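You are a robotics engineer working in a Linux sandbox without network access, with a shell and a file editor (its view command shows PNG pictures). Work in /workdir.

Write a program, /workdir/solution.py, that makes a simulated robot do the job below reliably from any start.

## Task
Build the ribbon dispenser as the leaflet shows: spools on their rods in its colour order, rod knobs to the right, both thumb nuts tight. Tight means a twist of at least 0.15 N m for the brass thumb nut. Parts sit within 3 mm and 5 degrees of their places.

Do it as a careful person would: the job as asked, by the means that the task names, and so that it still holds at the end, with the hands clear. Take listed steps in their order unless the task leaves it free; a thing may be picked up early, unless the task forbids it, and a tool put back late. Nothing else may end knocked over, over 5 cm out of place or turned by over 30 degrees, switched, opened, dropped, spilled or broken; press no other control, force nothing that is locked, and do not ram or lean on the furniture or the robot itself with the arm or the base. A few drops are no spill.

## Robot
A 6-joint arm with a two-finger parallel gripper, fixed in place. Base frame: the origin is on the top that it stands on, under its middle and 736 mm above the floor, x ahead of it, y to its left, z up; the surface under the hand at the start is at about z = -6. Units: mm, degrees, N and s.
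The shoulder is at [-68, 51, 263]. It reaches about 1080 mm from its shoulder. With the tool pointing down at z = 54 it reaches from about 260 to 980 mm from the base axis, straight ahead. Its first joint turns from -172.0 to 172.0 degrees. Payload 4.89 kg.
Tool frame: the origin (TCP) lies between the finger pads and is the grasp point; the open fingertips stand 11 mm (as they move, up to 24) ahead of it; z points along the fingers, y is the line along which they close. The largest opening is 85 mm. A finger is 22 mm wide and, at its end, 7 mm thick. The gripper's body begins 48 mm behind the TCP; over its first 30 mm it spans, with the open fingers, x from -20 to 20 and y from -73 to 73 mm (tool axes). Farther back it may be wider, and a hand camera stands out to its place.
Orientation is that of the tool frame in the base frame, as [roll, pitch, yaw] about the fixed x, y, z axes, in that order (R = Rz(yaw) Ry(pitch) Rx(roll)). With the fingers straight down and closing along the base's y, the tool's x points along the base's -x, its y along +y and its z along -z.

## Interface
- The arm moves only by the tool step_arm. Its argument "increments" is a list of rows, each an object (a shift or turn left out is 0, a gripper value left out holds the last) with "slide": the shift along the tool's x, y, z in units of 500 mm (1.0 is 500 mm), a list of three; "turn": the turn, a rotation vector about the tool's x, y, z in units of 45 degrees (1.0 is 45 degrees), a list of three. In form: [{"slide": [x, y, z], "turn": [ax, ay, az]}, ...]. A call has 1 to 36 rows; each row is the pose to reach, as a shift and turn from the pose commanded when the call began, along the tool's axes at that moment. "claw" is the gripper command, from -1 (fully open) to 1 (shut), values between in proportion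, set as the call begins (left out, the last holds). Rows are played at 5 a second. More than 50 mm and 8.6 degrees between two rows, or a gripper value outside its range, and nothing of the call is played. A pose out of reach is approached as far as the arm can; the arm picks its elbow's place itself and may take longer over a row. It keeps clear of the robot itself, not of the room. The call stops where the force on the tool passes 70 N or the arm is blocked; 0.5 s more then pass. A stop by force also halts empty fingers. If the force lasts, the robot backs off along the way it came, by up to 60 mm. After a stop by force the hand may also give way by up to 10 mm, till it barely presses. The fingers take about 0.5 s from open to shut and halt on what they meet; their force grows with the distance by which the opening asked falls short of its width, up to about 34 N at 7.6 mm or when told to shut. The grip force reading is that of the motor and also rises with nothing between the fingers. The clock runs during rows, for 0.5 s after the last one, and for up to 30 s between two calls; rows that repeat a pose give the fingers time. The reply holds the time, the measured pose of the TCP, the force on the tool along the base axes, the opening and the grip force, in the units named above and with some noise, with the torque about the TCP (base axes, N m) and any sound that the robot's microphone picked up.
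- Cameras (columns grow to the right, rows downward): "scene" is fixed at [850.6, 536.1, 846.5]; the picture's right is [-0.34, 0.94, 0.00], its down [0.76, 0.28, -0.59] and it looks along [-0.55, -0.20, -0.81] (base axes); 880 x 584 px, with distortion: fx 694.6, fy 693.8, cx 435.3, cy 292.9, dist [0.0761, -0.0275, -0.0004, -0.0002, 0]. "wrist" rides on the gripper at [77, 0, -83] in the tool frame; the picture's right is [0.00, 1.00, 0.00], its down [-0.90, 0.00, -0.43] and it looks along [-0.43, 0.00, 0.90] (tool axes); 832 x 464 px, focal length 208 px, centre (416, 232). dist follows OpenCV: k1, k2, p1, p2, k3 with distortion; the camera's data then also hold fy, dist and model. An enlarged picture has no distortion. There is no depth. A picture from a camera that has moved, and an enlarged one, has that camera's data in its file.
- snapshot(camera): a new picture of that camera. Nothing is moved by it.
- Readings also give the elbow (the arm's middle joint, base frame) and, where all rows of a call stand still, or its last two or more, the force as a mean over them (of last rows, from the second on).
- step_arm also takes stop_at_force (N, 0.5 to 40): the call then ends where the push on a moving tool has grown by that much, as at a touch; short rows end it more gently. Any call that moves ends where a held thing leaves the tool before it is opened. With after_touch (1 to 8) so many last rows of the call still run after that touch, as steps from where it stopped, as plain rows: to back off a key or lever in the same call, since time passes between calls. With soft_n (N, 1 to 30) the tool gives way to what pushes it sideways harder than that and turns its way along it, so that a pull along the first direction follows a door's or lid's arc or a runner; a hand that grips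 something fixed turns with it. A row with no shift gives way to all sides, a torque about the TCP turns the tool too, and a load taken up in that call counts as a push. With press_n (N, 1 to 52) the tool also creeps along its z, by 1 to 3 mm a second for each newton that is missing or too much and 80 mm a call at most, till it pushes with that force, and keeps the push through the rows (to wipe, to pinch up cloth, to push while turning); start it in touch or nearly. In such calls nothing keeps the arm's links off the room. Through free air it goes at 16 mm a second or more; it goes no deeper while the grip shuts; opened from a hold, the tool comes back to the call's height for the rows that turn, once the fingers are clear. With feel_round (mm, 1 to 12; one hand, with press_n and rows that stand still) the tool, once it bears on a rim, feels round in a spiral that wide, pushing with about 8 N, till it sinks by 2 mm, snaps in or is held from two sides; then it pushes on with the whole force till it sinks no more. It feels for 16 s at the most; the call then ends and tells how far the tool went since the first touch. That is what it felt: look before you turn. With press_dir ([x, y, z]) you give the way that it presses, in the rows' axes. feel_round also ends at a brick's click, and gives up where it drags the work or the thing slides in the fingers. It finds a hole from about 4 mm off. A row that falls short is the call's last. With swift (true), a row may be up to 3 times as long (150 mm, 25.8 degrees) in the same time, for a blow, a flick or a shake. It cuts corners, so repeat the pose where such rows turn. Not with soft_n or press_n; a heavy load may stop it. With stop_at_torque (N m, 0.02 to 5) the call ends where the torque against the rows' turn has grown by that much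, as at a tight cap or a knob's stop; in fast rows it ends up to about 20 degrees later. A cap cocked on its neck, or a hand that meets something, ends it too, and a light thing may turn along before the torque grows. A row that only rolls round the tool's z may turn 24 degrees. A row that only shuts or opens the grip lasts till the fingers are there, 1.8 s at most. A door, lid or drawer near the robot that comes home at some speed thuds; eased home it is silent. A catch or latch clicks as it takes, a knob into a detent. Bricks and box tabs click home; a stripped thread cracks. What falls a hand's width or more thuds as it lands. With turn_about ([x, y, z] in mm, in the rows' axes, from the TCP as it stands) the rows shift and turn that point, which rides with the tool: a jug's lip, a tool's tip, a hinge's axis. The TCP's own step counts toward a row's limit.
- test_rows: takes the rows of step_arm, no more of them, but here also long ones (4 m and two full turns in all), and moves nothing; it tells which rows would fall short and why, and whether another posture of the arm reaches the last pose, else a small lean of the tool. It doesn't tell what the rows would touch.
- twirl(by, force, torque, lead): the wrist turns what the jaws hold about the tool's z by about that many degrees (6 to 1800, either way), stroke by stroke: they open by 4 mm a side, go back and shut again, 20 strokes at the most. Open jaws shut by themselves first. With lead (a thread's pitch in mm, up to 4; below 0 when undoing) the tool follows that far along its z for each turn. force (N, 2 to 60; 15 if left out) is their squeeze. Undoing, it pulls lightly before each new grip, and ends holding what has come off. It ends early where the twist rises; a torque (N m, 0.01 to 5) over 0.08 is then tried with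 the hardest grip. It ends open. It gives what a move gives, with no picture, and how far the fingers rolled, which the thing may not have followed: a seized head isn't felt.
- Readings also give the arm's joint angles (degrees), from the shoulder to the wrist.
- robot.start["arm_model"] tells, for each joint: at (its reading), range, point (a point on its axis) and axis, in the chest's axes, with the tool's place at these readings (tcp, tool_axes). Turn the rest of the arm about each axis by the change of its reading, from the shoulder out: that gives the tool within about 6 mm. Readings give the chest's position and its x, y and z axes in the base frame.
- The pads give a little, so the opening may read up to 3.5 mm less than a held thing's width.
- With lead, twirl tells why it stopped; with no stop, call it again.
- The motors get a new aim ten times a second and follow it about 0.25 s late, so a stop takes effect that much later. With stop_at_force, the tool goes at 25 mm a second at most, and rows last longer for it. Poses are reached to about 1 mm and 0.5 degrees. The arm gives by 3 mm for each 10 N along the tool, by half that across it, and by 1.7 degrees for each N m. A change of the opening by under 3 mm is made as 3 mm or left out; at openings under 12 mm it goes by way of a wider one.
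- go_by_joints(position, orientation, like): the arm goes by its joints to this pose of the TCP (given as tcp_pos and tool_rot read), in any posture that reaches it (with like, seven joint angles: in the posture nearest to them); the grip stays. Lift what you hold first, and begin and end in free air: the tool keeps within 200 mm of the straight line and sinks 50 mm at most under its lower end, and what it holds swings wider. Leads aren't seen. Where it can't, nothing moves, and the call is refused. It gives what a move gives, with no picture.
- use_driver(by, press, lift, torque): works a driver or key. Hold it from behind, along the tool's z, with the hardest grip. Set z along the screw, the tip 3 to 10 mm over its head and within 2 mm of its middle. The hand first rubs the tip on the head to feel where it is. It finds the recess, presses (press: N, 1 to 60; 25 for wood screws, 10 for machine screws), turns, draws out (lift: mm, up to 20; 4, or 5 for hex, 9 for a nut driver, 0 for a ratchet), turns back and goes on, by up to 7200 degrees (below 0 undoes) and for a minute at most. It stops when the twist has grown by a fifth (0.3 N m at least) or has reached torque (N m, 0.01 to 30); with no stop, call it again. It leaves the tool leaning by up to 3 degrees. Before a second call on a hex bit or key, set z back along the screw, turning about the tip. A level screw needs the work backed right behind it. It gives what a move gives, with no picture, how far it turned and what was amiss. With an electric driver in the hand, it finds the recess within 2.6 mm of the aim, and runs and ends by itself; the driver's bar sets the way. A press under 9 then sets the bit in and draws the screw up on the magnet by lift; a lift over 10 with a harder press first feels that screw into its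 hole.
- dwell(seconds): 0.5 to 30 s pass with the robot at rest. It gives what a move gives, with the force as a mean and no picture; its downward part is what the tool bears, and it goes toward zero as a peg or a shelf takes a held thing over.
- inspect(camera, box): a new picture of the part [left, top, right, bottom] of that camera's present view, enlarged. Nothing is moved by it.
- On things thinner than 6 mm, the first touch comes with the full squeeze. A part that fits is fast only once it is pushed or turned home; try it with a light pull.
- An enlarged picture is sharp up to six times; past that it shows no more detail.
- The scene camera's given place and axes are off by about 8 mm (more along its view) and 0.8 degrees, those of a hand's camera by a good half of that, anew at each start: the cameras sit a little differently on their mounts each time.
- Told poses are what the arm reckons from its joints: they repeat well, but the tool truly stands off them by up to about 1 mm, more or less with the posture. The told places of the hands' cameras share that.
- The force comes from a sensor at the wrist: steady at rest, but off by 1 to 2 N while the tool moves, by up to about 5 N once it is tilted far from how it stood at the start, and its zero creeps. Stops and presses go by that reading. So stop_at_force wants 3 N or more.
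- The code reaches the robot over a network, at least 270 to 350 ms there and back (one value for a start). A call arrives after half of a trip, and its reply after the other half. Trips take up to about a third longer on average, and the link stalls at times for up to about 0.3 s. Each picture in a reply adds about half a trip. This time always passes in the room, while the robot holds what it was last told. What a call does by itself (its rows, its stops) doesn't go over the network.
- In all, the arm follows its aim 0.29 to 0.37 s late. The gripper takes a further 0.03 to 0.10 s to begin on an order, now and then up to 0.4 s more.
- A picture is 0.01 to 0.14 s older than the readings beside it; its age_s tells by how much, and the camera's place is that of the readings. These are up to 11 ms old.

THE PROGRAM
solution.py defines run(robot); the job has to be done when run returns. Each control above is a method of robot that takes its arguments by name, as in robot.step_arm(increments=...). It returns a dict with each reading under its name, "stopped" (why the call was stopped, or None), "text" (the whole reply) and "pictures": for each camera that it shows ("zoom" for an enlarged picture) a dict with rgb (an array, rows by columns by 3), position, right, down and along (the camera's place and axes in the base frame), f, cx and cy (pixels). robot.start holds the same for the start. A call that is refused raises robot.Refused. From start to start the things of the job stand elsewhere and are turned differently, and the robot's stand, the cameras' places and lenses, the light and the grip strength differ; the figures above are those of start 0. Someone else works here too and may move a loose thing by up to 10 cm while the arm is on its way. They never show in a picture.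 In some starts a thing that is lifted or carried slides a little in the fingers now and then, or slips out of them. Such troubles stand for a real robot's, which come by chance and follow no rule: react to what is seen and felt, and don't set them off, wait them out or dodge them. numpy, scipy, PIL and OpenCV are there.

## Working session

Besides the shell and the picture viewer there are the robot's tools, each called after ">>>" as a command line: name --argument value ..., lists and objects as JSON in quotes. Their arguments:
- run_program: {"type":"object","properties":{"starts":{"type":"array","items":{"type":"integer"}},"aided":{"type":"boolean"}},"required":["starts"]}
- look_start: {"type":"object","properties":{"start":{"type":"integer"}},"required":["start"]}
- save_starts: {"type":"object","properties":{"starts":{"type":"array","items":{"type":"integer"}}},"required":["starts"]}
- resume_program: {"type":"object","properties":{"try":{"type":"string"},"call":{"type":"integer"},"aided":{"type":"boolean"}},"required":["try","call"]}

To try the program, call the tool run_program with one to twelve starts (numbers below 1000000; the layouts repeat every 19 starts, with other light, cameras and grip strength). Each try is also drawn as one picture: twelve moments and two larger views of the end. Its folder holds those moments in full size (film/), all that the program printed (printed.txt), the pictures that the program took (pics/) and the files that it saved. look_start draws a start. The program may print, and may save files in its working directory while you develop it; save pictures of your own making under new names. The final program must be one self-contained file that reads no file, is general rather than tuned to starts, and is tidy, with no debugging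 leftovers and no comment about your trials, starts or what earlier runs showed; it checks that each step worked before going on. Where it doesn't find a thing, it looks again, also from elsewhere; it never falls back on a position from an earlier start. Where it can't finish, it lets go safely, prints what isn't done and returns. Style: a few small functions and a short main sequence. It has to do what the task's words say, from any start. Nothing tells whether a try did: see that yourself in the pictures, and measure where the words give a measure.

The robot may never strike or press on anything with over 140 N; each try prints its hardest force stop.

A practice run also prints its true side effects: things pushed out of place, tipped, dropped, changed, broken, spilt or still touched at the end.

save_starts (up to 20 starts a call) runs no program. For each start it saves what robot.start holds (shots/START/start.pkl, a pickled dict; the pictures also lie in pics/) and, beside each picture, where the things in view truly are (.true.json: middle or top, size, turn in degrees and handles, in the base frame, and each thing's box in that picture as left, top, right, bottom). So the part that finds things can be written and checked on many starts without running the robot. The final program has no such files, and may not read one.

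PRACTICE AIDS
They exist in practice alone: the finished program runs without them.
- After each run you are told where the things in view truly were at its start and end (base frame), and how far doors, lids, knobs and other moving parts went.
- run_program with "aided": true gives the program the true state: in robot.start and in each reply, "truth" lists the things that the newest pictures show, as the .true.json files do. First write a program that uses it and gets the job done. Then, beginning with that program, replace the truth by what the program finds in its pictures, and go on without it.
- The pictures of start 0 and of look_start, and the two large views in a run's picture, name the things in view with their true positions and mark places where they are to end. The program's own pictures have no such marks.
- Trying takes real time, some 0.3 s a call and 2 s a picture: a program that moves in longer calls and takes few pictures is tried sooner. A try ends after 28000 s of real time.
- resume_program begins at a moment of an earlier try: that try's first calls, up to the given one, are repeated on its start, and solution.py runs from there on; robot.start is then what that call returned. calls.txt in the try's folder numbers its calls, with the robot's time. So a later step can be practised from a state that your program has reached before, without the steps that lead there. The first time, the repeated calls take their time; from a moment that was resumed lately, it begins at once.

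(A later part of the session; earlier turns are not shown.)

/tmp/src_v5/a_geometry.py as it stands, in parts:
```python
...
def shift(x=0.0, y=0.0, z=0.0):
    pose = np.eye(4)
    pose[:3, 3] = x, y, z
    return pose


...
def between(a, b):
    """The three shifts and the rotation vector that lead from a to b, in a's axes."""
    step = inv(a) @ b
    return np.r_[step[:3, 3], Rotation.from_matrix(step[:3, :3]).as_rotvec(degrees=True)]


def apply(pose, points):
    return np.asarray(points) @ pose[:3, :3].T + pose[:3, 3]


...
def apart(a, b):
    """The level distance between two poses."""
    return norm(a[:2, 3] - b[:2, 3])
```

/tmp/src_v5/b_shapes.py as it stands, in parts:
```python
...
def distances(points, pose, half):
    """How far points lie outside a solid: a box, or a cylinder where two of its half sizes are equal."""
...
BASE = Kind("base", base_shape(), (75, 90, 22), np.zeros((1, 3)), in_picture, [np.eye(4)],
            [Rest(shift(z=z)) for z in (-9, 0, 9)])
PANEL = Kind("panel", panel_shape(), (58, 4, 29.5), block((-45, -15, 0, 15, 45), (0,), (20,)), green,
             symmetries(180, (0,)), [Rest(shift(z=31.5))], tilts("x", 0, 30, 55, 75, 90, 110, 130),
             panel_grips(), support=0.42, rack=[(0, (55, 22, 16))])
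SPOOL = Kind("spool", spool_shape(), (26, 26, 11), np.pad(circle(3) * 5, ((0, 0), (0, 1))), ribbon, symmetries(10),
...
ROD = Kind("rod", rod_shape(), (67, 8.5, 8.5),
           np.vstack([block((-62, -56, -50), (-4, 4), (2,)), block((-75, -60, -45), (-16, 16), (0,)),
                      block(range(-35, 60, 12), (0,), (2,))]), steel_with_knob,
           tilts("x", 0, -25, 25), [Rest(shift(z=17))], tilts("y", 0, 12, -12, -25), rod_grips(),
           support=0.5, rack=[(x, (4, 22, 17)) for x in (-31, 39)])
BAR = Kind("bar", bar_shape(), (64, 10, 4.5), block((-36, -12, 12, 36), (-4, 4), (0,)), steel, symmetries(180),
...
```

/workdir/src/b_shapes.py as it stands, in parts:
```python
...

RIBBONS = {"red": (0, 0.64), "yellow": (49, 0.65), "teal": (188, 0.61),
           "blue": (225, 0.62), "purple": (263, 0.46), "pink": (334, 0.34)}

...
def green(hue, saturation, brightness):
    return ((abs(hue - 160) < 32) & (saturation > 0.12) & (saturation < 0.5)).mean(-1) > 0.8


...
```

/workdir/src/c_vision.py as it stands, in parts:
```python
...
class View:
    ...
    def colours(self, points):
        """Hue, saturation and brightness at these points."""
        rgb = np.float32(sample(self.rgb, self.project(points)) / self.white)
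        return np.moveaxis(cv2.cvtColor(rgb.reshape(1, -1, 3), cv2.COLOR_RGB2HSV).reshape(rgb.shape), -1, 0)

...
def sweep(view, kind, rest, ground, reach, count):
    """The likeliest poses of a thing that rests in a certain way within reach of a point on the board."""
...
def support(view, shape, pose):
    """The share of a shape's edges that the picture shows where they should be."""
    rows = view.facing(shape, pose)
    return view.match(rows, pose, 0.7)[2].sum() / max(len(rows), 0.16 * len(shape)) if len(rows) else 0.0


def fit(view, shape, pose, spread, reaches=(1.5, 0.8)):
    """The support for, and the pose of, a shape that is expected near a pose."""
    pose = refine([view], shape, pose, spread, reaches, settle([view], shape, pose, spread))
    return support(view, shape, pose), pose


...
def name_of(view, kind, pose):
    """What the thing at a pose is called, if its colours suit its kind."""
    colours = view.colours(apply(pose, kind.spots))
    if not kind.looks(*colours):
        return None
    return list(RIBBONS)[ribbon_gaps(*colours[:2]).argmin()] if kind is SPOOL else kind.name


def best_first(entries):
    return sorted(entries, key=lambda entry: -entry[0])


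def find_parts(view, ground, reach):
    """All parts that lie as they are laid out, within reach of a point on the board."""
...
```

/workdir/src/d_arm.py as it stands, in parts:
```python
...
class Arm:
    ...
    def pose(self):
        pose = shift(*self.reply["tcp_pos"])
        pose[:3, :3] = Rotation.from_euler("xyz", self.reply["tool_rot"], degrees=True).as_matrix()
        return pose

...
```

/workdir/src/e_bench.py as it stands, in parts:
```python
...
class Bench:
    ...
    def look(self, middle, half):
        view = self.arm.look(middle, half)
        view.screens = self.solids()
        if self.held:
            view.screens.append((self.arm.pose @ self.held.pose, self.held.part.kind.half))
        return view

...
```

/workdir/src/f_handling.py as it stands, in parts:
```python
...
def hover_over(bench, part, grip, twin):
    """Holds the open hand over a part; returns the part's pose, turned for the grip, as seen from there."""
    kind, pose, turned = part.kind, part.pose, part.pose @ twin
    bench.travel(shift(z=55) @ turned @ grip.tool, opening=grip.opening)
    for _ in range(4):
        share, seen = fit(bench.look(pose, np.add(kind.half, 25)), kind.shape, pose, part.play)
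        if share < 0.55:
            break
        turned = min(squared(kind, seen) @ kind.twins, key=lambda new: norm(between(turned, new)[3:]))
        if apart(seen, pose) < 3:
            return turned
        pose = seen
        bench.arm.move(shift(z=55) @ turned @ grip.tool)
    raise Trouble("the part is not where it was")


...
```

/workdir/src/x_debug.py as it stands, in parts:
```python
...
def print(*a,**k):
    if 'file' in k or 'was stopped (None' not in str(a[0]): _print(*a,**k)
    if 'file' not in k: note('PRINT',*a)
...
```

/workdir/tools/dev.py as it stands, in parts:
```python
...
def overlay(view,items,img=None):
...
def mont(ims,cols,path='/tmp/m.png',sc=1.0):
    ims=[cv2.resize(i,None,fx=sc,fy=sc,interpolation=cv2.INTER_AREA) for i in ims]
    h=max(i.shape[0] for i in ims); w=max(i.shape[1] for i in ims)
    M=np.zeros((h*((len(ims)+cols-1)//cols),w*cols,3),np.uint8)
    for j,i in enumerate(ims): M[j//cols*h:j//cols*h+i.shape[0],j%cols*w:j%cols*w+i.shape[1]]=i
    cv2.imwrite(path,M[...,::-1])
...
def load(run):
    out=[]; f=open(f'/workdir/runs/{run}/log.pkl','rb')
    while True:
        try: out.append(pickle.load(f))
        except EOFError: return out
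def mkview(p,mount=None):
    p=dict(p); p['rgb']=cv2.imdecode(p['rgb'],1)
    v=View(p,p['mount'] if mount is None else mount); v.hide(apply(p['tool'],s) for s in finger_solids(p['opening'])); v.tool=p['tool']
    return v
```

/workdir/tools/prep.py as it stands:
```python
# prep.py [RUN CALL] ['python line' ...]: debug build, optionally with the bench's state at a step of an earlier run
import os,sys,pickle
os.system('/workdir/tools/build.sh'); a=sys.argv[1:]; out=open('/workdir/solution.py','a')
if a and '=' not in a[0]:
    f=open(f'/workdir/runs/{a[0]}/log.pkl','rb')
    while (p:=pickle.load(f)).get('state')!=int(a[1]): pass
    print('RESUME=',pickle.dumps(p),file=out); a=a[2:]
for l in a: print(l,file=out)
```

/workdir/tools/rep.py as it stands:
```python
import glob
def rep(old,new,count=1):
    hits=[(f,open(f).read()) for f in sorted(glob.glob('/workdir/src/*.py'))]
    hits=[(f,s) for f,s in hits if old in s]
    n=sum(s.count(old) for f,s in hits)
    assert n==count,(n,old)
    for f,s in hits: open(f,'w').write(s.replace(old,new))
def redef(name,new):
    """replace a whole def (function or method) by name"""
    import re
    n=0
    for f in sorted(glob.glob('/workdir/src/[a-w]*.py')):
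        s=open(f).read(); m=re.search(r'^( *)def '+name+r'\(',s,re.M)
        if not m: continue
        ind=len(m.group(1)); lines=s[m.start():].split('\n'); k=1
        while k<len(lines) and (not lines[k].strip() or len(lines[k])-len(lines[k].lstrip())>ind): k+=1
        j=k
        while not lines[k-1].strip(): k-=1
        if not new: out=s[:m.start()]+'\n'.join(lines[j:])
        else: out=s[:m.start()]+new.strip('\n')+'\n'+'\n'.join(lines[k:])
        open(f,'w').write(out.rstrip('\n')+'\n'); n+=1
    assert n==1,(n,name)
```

```bash
cd /workdir && cat > /tmp/e.py <<'EOF'
exec(open('tools/rep.py').read())
rep('abs(hue - 160) < 32','abs(hue - 153) < 40',1)
rep('"pink": (334, 0.34)','"pink": (330, 0.32)',1)
rep('"red": (0, 0.64)','"red": (358, 0.64)',1)
rep('"teal": (188, 0.61)','"teal": (186, 0.61)',1)
EOF
python3 /tmp/e.py; grep SURVEY runs/064_start7017/debug.txt; cat > tools/col5.py <<'EOF'
exec(open('/workdir/tools/dev.py').read())
from multiprocessing import Pool
cv2.setNumThreads(1)
R=pickle.load(open('/tmp/col3.pkl','rb'))
def one(r):
    p=r['p']; v=mkview(p); T=p['board']; out=[]; ims=[]
    ps=[q for q in find_parts(v,r['g'],180) if distances(np.r_[q.pose[:2,3],T[2,3]],T,BASE.half)>0]
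    for q in ps:
        if not any(q.name in t['name'].split() and norm(t['centre']-q.pose[:3,3])<9 for t in p['truth']):
            out.append(f"{r['start']} FALSE {q.name} {support(v,q.kind.shape,q.pose):.2f} {between(T,q.pose).round()}"); ims.append(overlay(v,[(q.kind.shape,q.pose)]))
    for n,q,u in r['parts']:
        if not any(n==x.name and apart(q,x.pose)<6 for x in ps): out.append(f"{r['start']} MISS {n} {between(T,q)[:2].round()}")
    return out,ims
with Pool(2) as pool: O=pool.map(one,R)
print(len(R),'views'); print('\n'.join(x for o,_ in O for x in o)); ims=[x for _,i in O for x in i]
if ims: mont(ims[-4:],2,sc=0.8)
EOF
OMP_NUM_THREADS=1 python3 tools/col5.py
```

```text
  SURVEY v8 purple[141 -75] red[223 -94] bar[255  55] rod[145  51] nut[  36 -150] yellow[ 136 -159] rod[200  51]
  SURVEY v9 nut[  35 -150] nut[ -34 -150] teal[-165 -187] yellow[ 134 -160] blue[-148  -94] purple[140 -75] rod[145  51]
  SURVEY v10 pink[-229  -60] teal[-167 -186] blue[-147  -94] panel[-200   60] rod[-88  30] panel[-145   60]
135 views
2 MISS rod [145.  50.]
8 FALSE rod 0.51 [-87. 209.  17.   0.   0.  87.]
17 MISS rod [199.  51.]
2065 FALSE panel 0.56 [-145.   71.   32.    0.    0.   90.]
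2065 MISS panel [-145.   61.]
4205 FALSE panel 0.55 [-145.   69.   31.    0.    0.   90.]
4205 MISS panel [-145.   60.]
6001 FALSE panel 0.56 [-145.   70.   32.    0.    0.   90.]
6001 MISS panel [-145.   59.]
7017 FALSE rod 0.52 [-88.  30.  17.   0.   0.  92.]
7032 FALSE panel 0.58 [-144.   69.   32.    0.    0.   90.]
7032 MISS panel [-144.   60.]
```

View /tmp/m.png

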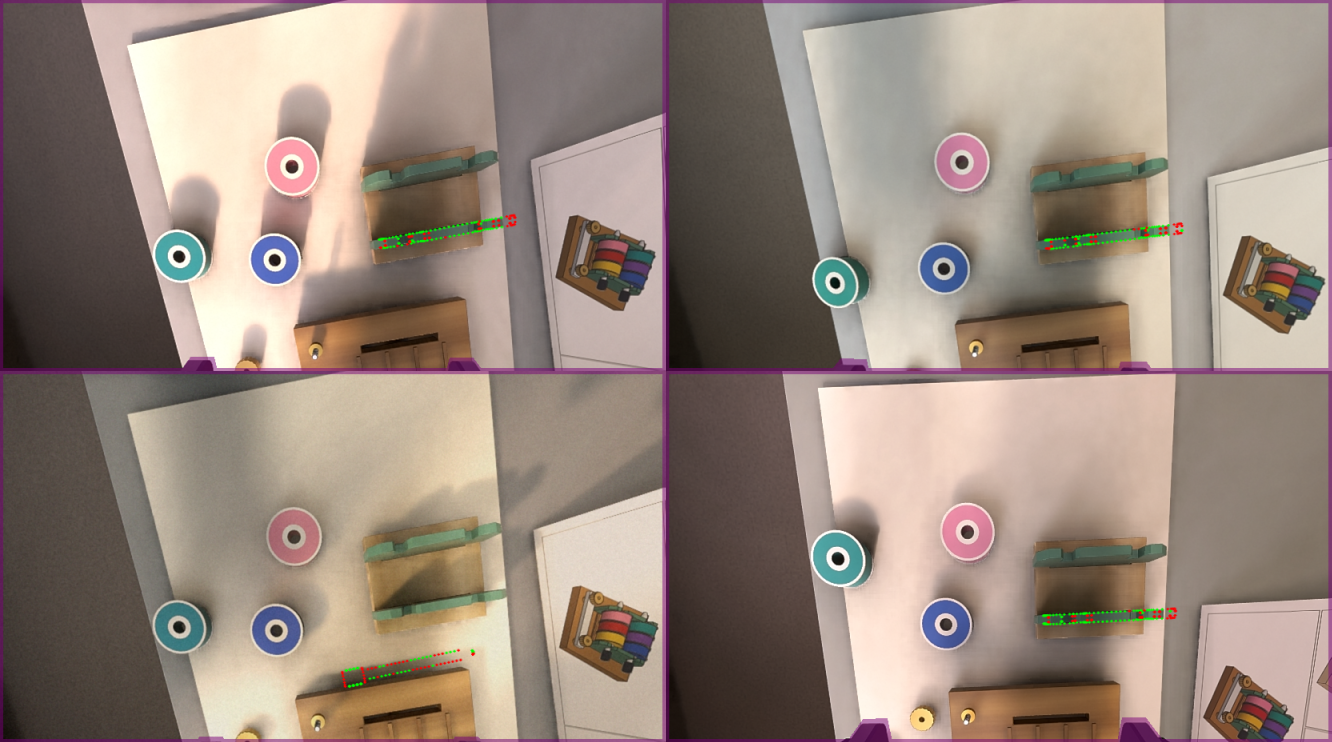

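```bash
cd /workdir && cat > /tmp/p6.py <<'EOF'
exec(open('/workdir/tools/dev.py').read())
from multiprocessing import Pool
cv2.setNumThreads(1)
R=[r for r in pickle.load(open('/tmp/col3.pkl','rb')) if any(n=='panel' for n,*_ in r['parts'])]
PL=[(4,2.5,0,0,0,2),(7,2,0,0,0,1.5),(9,1.5,0,0,0,1.5)]
def one(r):
    v=mkview(r['p']); c=sweep(v,PANEL,PANEL.rests[0],r['g'],180,6); out=[]
    for play in PL:
        F=best_first([fit(v,PANEL.shape,p,play) for p in c]); o=[]
        for n,q,u in r['parts']:
            if n=='panel':
                s,p=next(((s,p) for s,p in F if apart(p,q)<22),(0,shift())); o.append((apart(p,q),s,u,r['start']))
        out.append(o)
    return out
def two(run):
    L=load(run); P=[p for p in L if 'rgb' in p]; out=[[] for _ in PL]
    for f in [f for f in L if 'fit' in f and f['who'].startswith('hover') and len(f['shape'])==len(PANEL.shape)][:2]:
        v=mkview(P[f['fit']]); v.screens=f['screens']
        for o,play in zip(out,PL):
            for d in (-10,10):
                s,p=fit(v,PANEL.shape,f['pose']@shift(d),play); o.append((apart(p,f['pose']),s,support(v,PANEL.shape,f['pose'])))
    return out
with Pool(2) as pool:
    O=pool.map(one,R)
    for i,play in enumerate(PL):
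        a=np.array([x for o in O for x in o[i]]); print(play,len(a),a[a[:,0]>3].tolist() and a[a[:,0]>3].round(2).tolist())
    O=pool.map(two,[os.path.basename(d[:-8]) for d in sorted(glob.glob('runs/045_*/log.pkl')+glob.glob('runs/055_*/log.pkl')+glob.glob('runs/049_*/log.pkl'))])
    for i,play in enumerate(PL):
        a=np.array([x for o in O for x in o[i]]); print('hover',play,len(a),'true share min %.2f'%a[:,2].min(),a[a[:,0]>1.5].round(2).tolist())
EOF
OMP_NUM_THREADS=1 python3 /tmp/p6.py
```

```text
(4, 2.5, 0, 0, 0, 2) 89 [[3.88, 0.59, 0.54, 10.0], [9.92, 0.56, 0.54, 2065.0], [9.86, 0.55, 0.52, 4205.0], [10.83, 0.56, 0.58, 6001.0], [9.61, 0.58, 0.58, 7032.0]]
(7, 2, 0, 0, 0, 1.5) 89 [[3.89, 0.59, 0.54, 10.0], [9.98, 0.6, 0.56, 17.0], [9.92, 0.56, 0.54, 2065.0], [9.74, 0.58, 0.57, 2085.0], [9.89, 0.55, 0.52, 4205.0], [9.65, 0.58, 0.58, 7032.0], [9.54, 0.57, 0.5, 7057.0]]
(9, 1.5, 0, 0, 0, 1.5) 89 [[10.04, 0.55, 0.54, 10.0], [9.91, 0.56, 0.54, 2065.0], [9.74, 0.59, 0.57, 2085.0], [9.89, 0.55, 0.52, 4205.0], [9.65, 0.58, 0.58, 7032.0], [9.54, 0.57, 0.5, 7057.0]]
hover (4, 2.5, 0, 0, 0, 2) 28 true share min 0.81 [[9.55, 0.7, 0.83], [9.77, 0.68, 0.92]]
hover (7, 2, 0, 0, 0, 1.5) 28 true share min 0.81 [[9.55, 0.7, 0.83], [9.77, 0.68, 0.92]]
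hover (9, 1.5, 0, 0, 0, 1.5) 28 true share min 0.81 [[9.55, 0.7, 0.83], [9.77, 0.68, 0.92]]
```

```bash
cd /workdir && sed -n 173,192p src/b_shapes.py; cat > /tmp/p7.py <<'EOF'
exec(open('/workdir/tools/dev.py').read())
R=[r for r in pickle.load(open('/tmp/col3.pkl','rb')) if r['start'] in (2,17) and any(n=='rod' for n,*_ in r['parts'])]
ims=[]
for r in R:
    v=mkview(r['p']); T=r['p']['board']; items=[]
    for p in sweep(v,ROD,ROD.rests[0],r['g'],180,10):
        s,q=fit(v,ROD.shape,p,ROD.rests[0].play); print(r['start'],between(T,p)[[0,1,5]],'%.2f'%s,between(T,q)[[0,1,5]],name_of(v,ROD,q))
    print([(n,round(float(u),2),v.colours(apply(q,ROD.spots))[2].round()) for n,q,u in r['parts'] if n=='rod'])
    ims.append(v.rgb)
mont(ims,2,sc=0.8)
EOF
python3 /tmp/p7.py
```

```text
@dataclass(eq=False)
class Kind:
    """What is known of one kind of part, in a frame at its middle."""
    name: str
    shape: np.ndarray
    half: tuple                 # half its size
    spots: np.ndarray           # where its colours are read
    looks: object               # the test of those colours
    twins: list                 # the turns that leave it as it is
    rests: list                 # how it is laid out
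    tilts: tuple = ()           # at which to look for it once it has fallen
    grips: tuple = ()
    support: float = 0.55       # the share of its edges that a picture has to show
    rack: tuple = ()            # the blocks on which it is laid out: their x and half size
    squeeze: float = 85.0       # how far past its width the fingers may shut; shut fully, they can fling a round part


def upright(width, depth):
    """A grip from above, with the fingertips this far under the part's middle."""
    return shift(z=fingertip(width) - depth) @ pointing(0)
2 [148.03  50.87  92.78] 0.67 [146.99  50.55  92.44] None
2 [200.37  51.09  88.78] 0.86 [199.54  50.57  89.98] rod
2 [ 148.59 -103.33   16.78] 0.36 [ 148.81 -103.28   17.64] rod
2 [199.04   2.94 -91.22] 0.47 [202.32   2.65 -90.74] None
2 [ 82.42 -68.6   76.78] 0.24 [ 82.09 -63.91  79.43] None
2 [ 179.01 -216.99  172.78] 0.31 [ 185.89 -223.82  177.3 ] None
2 [206.72 -61.91 -83.22] 0.44 [203.93 -61.49 -85.38] rod
2 [ 239.83 -216.51    8.78] 0.26 [ 231.35 -218.61    8.02] rod
2 [164.14 -57.57 -75.22] 0.33 [164.12 -60.61 -75.21] None
2 [ 143.62 -216.68  172.78] 0.27 [ 143.9  -217.2   171.61] rod
[('rod', 0.91, array([ 68.,  60.,  56.,  60.,  56.,  57., 166., 172., 153., 168., 136., 168., 241., 221., 190., 163., 146., 134., 123., 122.], dtype=float32)), ('rod', 0.86, array([ 59.,  55.,  50.,  56.,  50.,  55., 158., 165., 140., 152., 119., 132., 227., 193., 169., 148., 132., 124., 120., 119.], dtype=float32))]
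17 [144.68  52.3   89.31] 0.92 [144.34  51.08  89.87] rod
17 [200.99  51.5   89.31] 0.44 [204.76  50.35  90.21] None
17 [ 85.25 -21.51  85.31] 0.50 [ 83.02 -19.92  88.73] None
17 [207.37 -60.39 -86.69] 0.27 [206.09 -61.77 -87.67] None
17 [163.18 -60.47 -78.69] 0.32 [162.24 -59.75 -78.  ] rod
17 [ 198.04 -197.84  153.31] 0.17 [ 197.64 -200.25  153.07] rod
17 [  53.41 -132.94 -170.69] 0.21 [  50.91 -130.87 -171.7 ] None
17 [ 260.51 -200.07  157.31] 0.17 [ 262.58 -199.26  156.92] rod
17 [ 207.81 -194.92  153.31] 0.14 [ 202.48 -190.1   154.76] None
17 [ 229.71 -192.89  149.31] 0.26 [ 214.15 -179.65  152.63] None
[('rod', 0.92, array([ 80.,  87.,  72.,  84.,  68.,  83., 214., 234., 204., 236., 176., 229., 276., 275., 259., 228., 201., 189., 175., 169.], dtype=float32)), ('rod', 0.86, array([ 72.,  80.,  68.,  78.,  65.,  74., 207., 223., 189., 215., 159., 174., 276., 276., 254., 224., 194., 177., 170., 170.], dtype=float32))]
```

```bash
cd /workdir && cat > /tmp/e.py <<'EOF'
exec(open('tools/rep.py').read())
rep('''they can fling a round part
''','''they can fling a round part
    echoes: tuple = (0,)        # the shifts along its x by which its edges nearly repeat
''',1)
rep('rack=[(0, (55, 22, 16))])','rack=[(0, (55, 22, 16))], echoes=(0, -10, 10))',1)
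rep('support=0.5, rack','support=0.55, rack',1)
rep('support=0.55, rack','rack',1)
rep('''        share, seen = fit(bench.look(pose, np.add(kind.half, 25)), kind.shape, pose, part.play)
''','''        view = bench.look(pose, np.add(kind.half, 25))
        share, seen = best_first(fit(view, kind.shape, pose @ shift(x), part.play) for x in kind.echoes)[0]
''',1)
EOF
python3 /tmp/e.py; grep -n "^ROD = " -A5 src/b_shapes.py; python3 tools/prep.py
```

```text
260:ROD = Kind("rod", rod_shape(), (67, 8.5, 8.5),
261-           np.vstack([block((-62, -56, -50), (-4, 4), (2,)), block((-75, -60, -45), (-16, 16), (0,)),
262-                      block(range(-35, 60, 12), (0,), (2,))]), steel_with_knob,
263-           tilts("x", 0, -25, 25), [Rest(shift(z=17))], tilts("y", 0, 12, -12, -25), rod_grips(),
264-           rack=[(x, (4, 22, 17)) for x in (-31, 39)])
265-BAR = Kind("bar", bar_shape(), (64, 10, 4.5), block((-36, -12, 12, 36), (-4, 4), (0,)), steel, symmetries(180),
1636 solution.py
```

>>> run_program --starts '[4111,4152,7032,6005]' --aided true

```text
start 4111: the program ran to its end; ended at 1312 s after 649 calls; force stops 0; side effects: none; picture: runs/065_start4111/film.png
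truly, at the start (base frame, mm): green side panel middle [350.0, -111.0, 29.0], turned -48.0 degrees; green side panel middle [388.0, -151.0, 29.0], turned -48.0 degrees; spool rod middle [576.0, -371.0, 15.0], turned 132.0 degrees; spool rod middle [614.0, -411.0, 15.0], turned 132.0 degrees; pink ribbon spool middle [242.0, -170.0, 9.0], turned -48.0 degrees; red ribbon spool middle [545.0, -523.0, 9.0], turned -48.0 degrees; yellow ribbon spool middle [414.0, -506.0, 9.0], turned -48.0 degrees; teal ribbon spool middle [217.0, -297.0, 9.0], turned 18.0 degrees; purple ribbon spool middle [481.0, -453.0, 9.0], turned -48.0 degrees; blue ribbon spool middle [306.0, -233.0, 9.0], turned -48.0 degrees; guide bar middle [654.0, -450.0, 14.0], turned 42.0 degrees; brass thumb nut middle [290.0, -349.0, 5.0], turned -132.0 degrees; brass thumb nut middle [394.0, -438.0, 5.0], turned 46.0 degrees; leaflet middle [597.0, -40.0, 124.0], turned -46.0 degrees; dispenser base middle [441.0, -299.0, 23.0], turned -48.0 degrees
truly, at the end (base frame, mm): green side panel middle [427.0, -256.0, 35.0], turned -48.0 degrees; green side panel middle [482.0, -316.0, 35.0], turned -48.0 degrees; spool rod middle [481.0, -270.0, 51.0], turned -138.0 degrees; spool rod middle [436.0, -310.0, 51.0], turned -137.0 degrees; pink ribbon spool middle [417.0, -290.0, 49.0], turned -137.0 degrees; red ribbon spool middle [433.0, -306.0, 49.0], turned 43.0 degrees; yellow ribbon spool middle [447.0, -323.0, 49.0], turned -137.0 degrees; teal ribbon spool middle [463.0, -250.0, 49.0], turned -138.0 degrees; purple ribbon spool middle [478.0, -266.0, 49.0], turned -138.0 degrees; blue ribbon spool middle [493.0, -283.0, 49.0], turned -138.0 degrees; guide bar middle [389.0, -344.0, 32.0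], turned 133.0 degrees; brass thumb nut middle [424.0, -382.0, 44.0], turned -141.0 degrees; brass thumb nut middle [357.0, -308.0, 44.0], turned 31.0 degrees; dispenser base middle [442.0, -298.0, 23.0], turned -48.0 degrees; cream work board middle [423.0, -316.0, 3.0], turned -48.0 degrees; leaflet middle [597.0, -40.0, 124.0], turned -46.0 degrees
purple spool: a move was stopped (stopped in row 8: the held thing left the tool; the commanded pose is now the measured one).
The dispenser is built.

start 4152: the program ran to its end; ended at 1360 s after 650 calls; force stops 0; side effects: none; picture: runs/065_start4152/film.png
truly, at the start (base frame, mm): green side panel middle [328.0, 201.0, 33.0], turned 5.0 degrees; green side panel middle [383.0, 206.0, 33.0], turned 5.0 degrees; spool rod middle [672.0, 223.0, 18.0], turned -175.0 degrees; spool rod middle [727.0, 228.0, 18.0], turned -175.0 degrees; pink ribbon spool middle [309.0, 79.0, 12.0], turned 5.0 degrees; red ribbon spool middle [773.0, 105.0, 12.0], turned 5.0 degrees; yellow ribbon spool middle [653.0, 11.0, 12.0], turned 159.0 degrees; teal ribbon spool middle [420.0, -55.0, 11.0], turned -9.0 degrees; purple ribbon spool middle [679.0, 97.0, 12.0], turned 5.0 degrees; blue ribbon spool middle [398.0, 92.0, 12.0], turned 5.0 degrees; guide bar middle [782.0, 237.0, 18.0], turned 95.0 degrees; brass thumb nut middle [467.0, 24.0, 9.0], turned -123.0 degrees; brass thumb nut middle [571.0, 42.0, 9.0], turned -106.0 degrees; dispenser base middle [533.0, 159.0, 26.0], turned 5.0 degrees; cream work board middle [535.0, 134.0, 6.0], turned 5.0 degrees
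truly, at the end (base frame, mm): green side panel middle [490.0, 173.0, 39.0], turned 5.0 degrees; green side panel middle [571.0, 180.0, 39.0], turned 5.0 degrees; spool rod middle [533.0, 206.0, 54.0], turned -86.0 degrees; spool rod middle [539.0, 147.0, 54.0], turned -85.0 degrees; pink ribbon spool middle [512.0, 144.0, 52.0], turned -85.0 degrees; red ribbon spool middle [534.0, 146.0, 52.0], turned 95.0 degrees; yellow ribbon spool middle [556.0, 148.0, 52.0], turned 95.0 degrees; teal ribbon spool middle [506.0, 204.0, 52.0], turned -86.0 degrees; purple ribbon spool middle [528.0, 206.0, 52.0], turned -86.0 degrees; blue ribbon spool middle [551.0, 208.0, 52.0], turned -86.0 degrees; guide bar middle [539.0, 90.0, 35.0], turned -175.0 degrees; brass thumb nut middle [588.0, 94.0, 47.0], turned -132.0 degrees; brass thumb nut middle [489.0, 86.0, 47.0], turned -100.0 degrees; dispenser base middle [533.0, 160.0, 26.0], turned 5.0 degrees; cream work board middle [535.0, 135.0, 6.0], turned 5.0 degrees; leaflet middle [567.0, 456.0, 128.0], turned 4.0 degrees
red spool: a move was stopped (stopped in row 18: the held thing left the tool; the commanded pose is now the measured one).
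The dispenser is built.

start 7032: the program ran to its end; ended at 1232 s after 630 calls; force stops 0; side effects: none; picture: runs/065_start7032/film.png
truly, at the start (base frame, mm): green side panel middle [134.0, 360.0, 36.0], turned 43.0 degrees; green side panel middle [174.0, 397.0, 36.0], turned 43.0 degrees; spool rod middle [391.0, 588.0, 21.0], turned -137.0 degrees; spool rod middle [431.0, 626.0, 21.0], turned -137.0 degrees; pink ribbon spool middle [194.0, 252.0, 15.0], turned 43.0 degrees; red ribbon spool middle [543.0, 558.0, 15.0], turned 43.0 degrees; yellow ribbon spool middle [503.0, 417.0, 15.0], turned 154.0 degrees; teal ribbon spool middle [294.0, 173.0, 15.0], turned -9.0 degrees; purple ribbon spool middle [474.0, 493.0, 15.0], turned 43.0 degrees; blue ribbon spool middle [275.0, 291.0, 15.0], turned 18.0 degrees; guide bar middle [469.0, 667.0, 20.0], turned 133.0 degrees; brass thumb nut middle [372.0, 333.0, 11.0], turned -105.0 degrees; brass thumb nut middle [443.0, 333.0, 11.0], turned -145.0 degrees; leaflet middle [174.0, 695.0, 131.0], turned 42.0 degrees; dispenser base middle [321.0, 453.0, 29.0], turned 43.0 degrees; cream work board middle [338.0, 434.0, 9.0], turned 43.0 degrees
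truly, at the end (base frame, mm): green side panel middle [279.0, 437.0, 42.0], turned 43.0 degrees; green side panel middle [339.0, 492.0, 42.0], turned 42.0 degrees; spool rod middle [292.0, 491.0, 57.0], turned -47.0 degrees; spool rod middle [333.0, 445.0, 57.0], turned -47.0 degrees; pink ribbon spool middle [313.0, 427.0, 55.0], turned 133.0 degrees; red ribbon spool middle [329.0, 442.0, 55.0], turned 133.0 degrees; yellow ribbon spool middle [346.0, 457.0, 55.0], turned 133.0 degrees; teal ribbon spool middle [272.0, 473.0, 55.0], turned 133.0 degrees; purple ribbon spool middle [289.0, 488.0, 55.0], turned 133.0 degrees; blue ribbon spool middle [305.0, 503.0, 55.0], turned -47.0 degrees; guide bar middle [367.0, 400.0, 38.0], turned -137.0 degrees; brass thumb nut middle [331.0, 367.0, 50.0], turned -86.0 degrees; brass thumb nut middle [405.0, 434.0, 50.0], turned -153.0 degrees; dispenser base middle [321.0, 452.0, 29.0], turned 43.0 degrees; cream work board middle [338.0, 434.0, 9.0], turned 43.0 degrees; leaflet middle [174.0, 695.0, 131.0], turned 42.0 degrees
purple spool: the part is not where it was.
The dispenser is built.

start 6005: the program ran to its end; ended at 1277 s after 625 calls; force stops 0; side effects: none; picture: runs/065_start6005/film.png
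truly, at the start (base frame, mm): green side panel middle [91.0, 360.0, 36.0], turned 48.0 degrees; green side panel middle [128.0, 401.0, 36.0], turned 48.0 degrees; spool rod middle [328.0, 610.0, 21.0], turned -132.0 degrees; spool rod middle [365.0, 651.0, 21.0], turned -132.0 degrees; pink ribbon spool middle [160.0, 258.0, 15.0], turned 48.0 degrees; red ribbon spool middle [482.0, 594.0, 15.0], turned 48.0 degrees; yellow ribbon spool middle [479.0, 462.0, 15.0], turned 48.0 degrees; teal ribbon spool middle [249.0, 245.0, 15.0], turned -18.0 degrees; purple ribbon spool middle [419.0, 523.0, 15.0], turned 48.0 degrees; blue ribbon spool middle [217.0, 328.0, 15.0], turned 48.0 degrees; guide bar middle [399.0, 695.0, 21.0], turned 138.0 degrees; brass thumb nut middle [338.0, 312.0, 12.0], turned -66.0 degrees; brass thumb nut middle [410.0, 425.0, 12.0], turned -107.0 degrees
truly, at the end (base frame, mm): green side panel middle [229.0, 451.0, 42.0], turned 48.0 degrees; green side panel middle [284.0, 511.0, 42.0], turned 48.0 degrees; spool rod middle [237.0, 504.0, 57.0], turned -42.0 degrees; spool rod middle [282.0, 464.0, 57.0], turned -42.0 degrees; pink ribbon spool middle [264.0, 444.0, 55.0], turned 138.0 degrees; red ribbon spool middle [279.0, 461.0, 55.0], turned 138.0 degrees; yellow ribbon spool middle [294.0, 477.0, 55.0], turned 138.0 degrees; teal ribbon spool middle [219.0, 485.0, 55.0], turned 137.0 degrees; purple ribbon spool middle [235.0, 501.0, 55.0], turned 138.0 degrees; blue ribbon spool middle [250.0, 518.0, 55.0], turned 138.0 degrees; guide bar middle [322.0, 423.0, 38.0], turned 49.0 degrees; brass thumb nut middle [355.0, 460.0, 50.0], turned -86.0 degrees; brass thumb nut middle [288.0, 385.0, 50.0], turned -120.0 degrees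; dispenser base middle [270.0, 469.0, 29.0], turned 48.0 degrees; cream work board middle [288.0, 452.0, 9.0], turned 48.0 degrees; leaflet middle [100.0, 713.0, 131.0], turned 47.0 degrees
purple spool: a move was stopped (stopped in row 17: the held thing left the tool; the commanded pose is now the measured one).
The dispenser is built.
```

```bash
cd /workdir && python3 tools/ev.py runs/065_* | cut -c1-330; for s in 4111 4152 6005; do echo == $s; grep -B6 -A14 "PRINT.*held thing" runs/065_start$s/debug.txt | grep -v "travel<" | cut -c1-170; done; grep -n "def spool_grips" -A14 src/b_shapes.py
```

```text
065_start4111 pan -0.7/0.9 pan -0.4/0.9 rod 0.3/0.8 rod -0.1/0.5 pin 0.8/1.0 red -0.1/1.1 yel -1.6/1.7 tea 1.9/2.1 pur 0.3/1.3 blu -0.5/1.2 bar -1.3/1.4 nut 0.4/0.8 nut 0.6/0.8  rods 2.4,-0.4,-0.1 1.2,-1.3,-1.0 1.8,-0.8,0.1 1.7,-0.2,0.1 2.2,-0.2,0.6 1.4,-1.1,-0.2->[-0.0, -0.4] spools [1.9, 0.1, 1.4, -1.3] | tight 0.41 0.33 | min
065_start4152 pan -1.2/1.3 pan -0.9/1.1 rod -1.0/1.5 rod -0.2/0.5 pin 1.2/1.7 red -0.2/1.2 yel -1.6/2.0 tea 0.4/1.1 pur -1.0/1.3 blu -1.4/1.7 bar -0.1/0.6 nut -1.0/1.2 nut -0.3/0.6  rods 1.6,-1.2,-0.3 1.7,-1.1,0.4 3.1,0.8,1.6 1.9,-0.6,0.1 1.1,-1.3,-0.4 1.9,-0.7,0.7->[-1.5, 0.5] spools [1.3, -1.1, 1.5, -1.1] | tight 0.33 0.30 | m
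065_start6005 pan -0.3/1.5 pan 0.1/0.9 rod -1.1/1.4 rod -0.7/1.0 pin 0.9/1.3 red 0.1/1.1 yel -1.5/1.7 tea 1.3/2.1 pur 0.4/0.7 blu -0.5/0.9 bar 0.6/1.0 nut 0.2/1.0 nut -0.4/0.8  rods 1.2,-1.8,-0.9 1.7,-1.3,-0.7 1.9,0.3,-0.0 1.2,-0.5,-0.8 1.7,-1.5,-0.9->[-0.5, -0.6] spools [1.1, -0.5, 1.7, -1.3] | tight 0.33 0.35 | min misfit 0.71
065_start7032 pan -0.4/1.0 pan -0.1/0.5 rod 0.4/1.4 rod -1.0/1.0 pin 0.6/0.8 red -1.0/1.1 yel -1.8/1.9 tea 2.0/2.7!! pur 1.1/1.7 blu -0.4/1.4 bar -1.8/2.0 nut -0.7/1.3 nut -0.8/1.1  rods 1.,-1.9,-0.4 1.2,-1.7,-0.9 1.6,-0.7,0.2 1.4,-1.3,-0.8->[0.6, -0.9] spools [2.0, -0.5, 1.5, -1.5] | tight 0.30 0.34 | min misfit 0.73 | feel 2
== 4111
  FIT v36 best_first<hover_over 0.97 [  40.2 -150.3   26. ] d [-0.   0.4  0.1  0.   0.  -0. ] -true purple rib [-0.4 -0.3 -0.4] tilt 90
    #134 t282 pick<pick [  40.3 -150.4   90.5] F [ 0.6 -0.1  0.3] Tz 0.02 op 72.9 
    #135 t285 move_exactly<pick [  40.6 -150.1   40.8] F [0.8 0.1 0.2] Tz -0.02 op 72.9 
    #136 t286 grip<pick [  40.7 -150.1   40.9] F [ 0.5 -0.   0.3] Tz -0.02 op 51.6 
  FIT v37 pick<pick 0.96 [  40.5 -150.6   25.8] d [ 0.2 -0.2 -0.   0.1 -0.1  0. ] -true purple rib [-0.2 -0.6 -0.6] tilt 90
    #139 t290 carry<fit_spool [  40.3 -141.9   59.1] F [ 0.5 -0.6 -0.3] Tz 0.01 op 46.7 STOP stopped in row 8: the held thing left the tool; the commanded pose is now the
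PRINT purple spool: a move was stopped (stopped in row 8: the held thing left the tool; the commanded pose is now the measured one).
    #140 t291 grip<release [  40.4 -141.7   59.1] F [ 0.4 -0.5  0.1] Tz 0.01 op 54.8 
    #141 t294 release<let_go [  40.3 -141.6  119.1] F [ 0.3 -0.3 -0.2] Tz -0.01 op 54.8 
STEP fit_spool purple 47 3 call 141
  SURVEY v38 yellow[ 135 -160] nut[  71 -129] red[238 -74] nut[ -65 -146] purple^[  39 -146]
  EXAMINE v39 purple [  41. -146.   26.] h-104 [-1.  0.  0.] true [  40. -146.   25.]t90
  PICK purple grip 0 [  38.1 -145.3   39.9] [28.2 -8.8 -4.7 -0. ]
  FIT v42 best_first<hover_over 0.97 [  40.2 -146.1   25.5] d [ 0.  -0.3  0.2 -0.4 -0.6  0. ] -true purple rib [-0.2 -0.3  0.2] tilt 90
    #157 t340 pick<pick [  37.6 -145.7   89.9] F [ 0.2 -0.2  0.6] Tz 0.01 op 72.1 
    #158 t344 move_exactly<pick [  37.9 -145.3   39.7] F [0.  0.  0.9] Tz 0.0 op 72.1 
== 4152
  FIT v77 best_first<hover_over 0.99 [162.1 -90.4  26. ] d [ 0.  -2.1 -0.4  0.4 -0.  -0. ] -true red ribbon [-0.2 -0.7 -0.1] tilt 90
    #299 t629 pick<pick [161.9 -90.9  90.3] F [-0.1 -0.5  0.4] Tz 0.04 op 72.0 
    #300 t632 move_exactly<pick [162.3 -90.1  40.3] F [-0.5  0.7 -0.4] Tz 0.04 op 72.0 
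    #301 t634 grip<pick [162.3 -90.1  40.6] F [-0.4  0.8  0.3] Tz 0.02 op 51.1 
  FIT v78 pick<pick 0.99 [162.5 -90.5  25.9] d [ 0.1 -0.2 -0.  -0.  -0.3  0. ] -true red ribbon [ 0.3 -0.7 -0.3] tilt 90
    #304 t640 carry<fit_spool [  72.3 -126.5   73.9] F [-0.3 -0.4  0.2] Tz -0.01 op 48.5 STOP stopped in row 18: the held thing left the tool; the commanded pose is now t
PRINT red spool: a move was stopped (stopped in row 18: the held thing left the tool; the commanded pose is now the measured one).
    #306 t645 carry<put_down [161.9 -90.2  53.8] F [-3.8 -1.8  8.1] Tz 0.05 op 48.5 
  FIT v79 look_at_held<carry 0.25 [162.  -90.5  39.2] d [-0. -0.  0. -0.  0. -0.] -true red ribbon [ 0.3 -5.9 13.1] tilt 90
  FIT v79 look_at_held<carry 1.00 [161.7 -85.8  25.9] d [ 4.7 -0.3 13.3 -0.  -0.  -0. ] -true red ribbon [ 0.1 -1.1 -0.3] tilt 90
    #308 t648 move_exactly<guide [162.4 -94.8  60.5] F [-0.5  0.7 -1.2] Tz 0.01 op 46.4 
    #309 t650 move_exactly<guide [162.5 -94.8  63.6] F [-0.6  0.8 -1. ] Tz 0.02 op 46.4 
    #310 t651 lower<insert [162.8 -95.1  61.8] F [-1.2 -0.2 -0.1] Tz 0.03 op 46.4 STOP
    #311 t653 grip<release [162.9 -95.   62. ] F [-1.1 -0.  -0.4] Tz 0.03 op 54.3 
    #312 t655 release<let_go [161.7 -94.9 122.4] F [-1.2  0.3 -0.9] Tz 0.02 op 54.3 
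STEP fit_spool red -13 7 call 312
  SURVEY v80 yellow[ 106 -164] nut[  28 -120] bar[255  55] rod[200  51] red^[169 -86]
== 6005
  FIT v33 best_first<hover_over 1.00 [139.9 -74.8  11.6] d [-0.3  0.   0.3 -0.   0.2 -0. ] -true purple rib [0.1 0.4 0.2] tilt 0
    #119 t254 pick<pick [141.3 -81.6  76.1] F [ 0.2 -2.3  1.3] Tz -0.03 op 68.1 
    #120 t258 move_exactly<pick [141.5 -81.3  25.4] F [ 0.  -2.4  1.4] Tz -0.04 op 68.1 
    #121 t259 grip<pick [141.5 -81.5  25.7] F [-0.1 -2.5  1.6] Tz -0.04 op 50.8 
  FIT v34 pick<pick 0.97 [139.6 -74.6  11.8] d [ 0.3  0.3  0.2 -0.   0.   0. ] -true purple rib [-0.2  0.6  0.5] tilt 0
    #124 t264 carry<put_down [145.7 -81.   54.1] F [ 0.1 -1.9  0.7] Tz -0.06 op 46.0 STOP stopped in row 17: the held thing left the tool; the commanded pose is now the m
PRINT purple spool: a move was stopped (stopped in row 17: the held thing left the tool; the commanded pose is now the measured one).
    #125 t266 grip<release [145.7 -80.8  54. ] F [-0.  -2.1  0.8] Tz -0.08 op 54.1 
    #126 t268 release<let_go [ 165.2 -117.5   98. ] F [ 0.1 -1.6  0.5] Tz -0.07 op 54.1 
STEP fit_spool purple 47 3 call 126
  SURVEY v35 yellow[ 135 -160] purple[168 -44] red[235 -75] nut[  61 -134] bar[255  55] rod[145  51] rod[199  51]
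  EXAMINE v36 purple [168. -43.  11.] h-152 [0. 0. 1.] true [168. -43.  11.]t0
  PICK purple grip 1 [169.8 -49.8  25.1] [156.2  18.2  41.2   0. ]
  FIT v39 best_first<hover_over 1.00 [167.6 -43.4  11.9] d [ 0.1 -0.   1.1 -0.  -0.  -0. ] -true purple rib [-0.  -0.1  0.6] tilt 0
    #143 t319 pick<pick [169.2 -49.8  76.4] F [ 0.  -2.3  1. ] Tz -0.04 op 68.1 
    #144 t322 move_exactly<pick [169.6 -50.1  25.9] F [ 0.2 -2.3  0.9] Tz -0.02 op 68.1 
225:def spool_grips():
226-    rim = Grip(turn(y=-90) @ upright(52, 6), 52, 72, shift(z=26) @ turn(y=90))
227-    raising = Grip(slanted(52, 8), 52, 68, rim.put_down, then=rim)
228-    flat = Grip(upright(52, 4), 52, 62, shift(z=11), then=raising)
229-    faces = Grip(turn(y=-90) @ turn(z=90) @ upright(22, 0), 22, 34, rim.put_down, then=rim)
230-    return rim, raising, faces, flat
231-
232-
233-def rod_grips():
234-    deep = Grip(shift(-56) @ pointing(0, 20) @ shift(-3, 0, 8 - fingertip(17)), 17, 32, shift(z=7) @ turn(y=1.8))
235-    shallow = deep._replace(tool=deep.tool @ shift(2, 0, -5), opening=28)
236-    shaft = Grip(upright(10, 4), 10, 24, deep.put_down, then=shallow)
237-    steep = deep._replace(tool=shift(-54) @ upright(17, 3), opening=28)
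238-    return deep, shallow, steep, shaft, *slid(shaft, -28, 35)
239-
```

```bash
cd /workdir && for d in runs/039_* runs/043_* runs/045_* runs/046_* runs/050_* runs/055_* runs/056_* runs/065_*; do echo "$(basename $d): $(grep -h "left the tool\|not in the fingers" $d/printed.txt | cut -d: -f1 | tr '\n' ',')"; done | tr '\n' ' '; grep -m3 -A1 "hover_over<pick" runs/065_start7032/debug.txt | grep FIT | cut -c1-160
```

```text
039_start110:  039_start132: guide bar,left nut, 039_start216:  039_start321:  039_start401: guide bar, 039_start510:  043_start1007:  043_start1027:  043_start1048: right nut, 043_start1068:  043_start1088:  043_start1108:  043_start1129: guide bar, 043_start1149: guide bar, 045_start2025: blue spool,right nut, 045_start2045:  045_start2065:  045_start2085:  046_start3000:  046_start3012:  046_start3013:  046_start3014:  050_start4007:  050_start4022:  050_start4042:  050_start4062: guide bar, 050_start4082: pink spool, 050_start4103: red spool, 055_start4082: yellow spool, 055_start4103:  055_start5025:  056_start4111:  056_start4125:  056_start4152:  056_start4161:  056_start4184: blue spool, 056_start4205:  065_start4111: purple spool, 065_start4152: red spool, 065_start6005: purple spool, 065_start7032:    FIT v28 best_first<hover_over 0.97 [-114.8 -150.1   26. ] d [0.  0.2 0.2 0.  0.  0. ] -true teal ribbo [-0.   0.6 -0.1] tilt 90
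  FIT v74 best_first<hover_over 0.98 [-136.7  -47.9   26. ] d [ 0.   0.2 -0.2  0.   0.  -0. ] -true pink ribbo [-0.7 -0.4 -0.1] tilt 90
```

```bash
cd /workdir && cat tools/build.sh && tools/build.sh final && wc -l solution.py && awk 'length>120' solution.py | head; python -m pyflakes solution.py 2>&1 | head; cp -r src /tmp/src_v6; cp solution.py /tmp/final_v6.py
```

```text
#!/bin/bash
cd /workdir; if [ "$1" = final ]; then cat src/[a-w]_*.py > solution.py; else cat src/[a-x]_*.py > solution.py; fi; python3 -m pyflakes solution.py 2>/dev/null; python3 -c "import solution"; rm -rf __pycache__; wc -l solution.py
1490 solution.py
1490 solution.py
python3.13: No module named pyflakes
```

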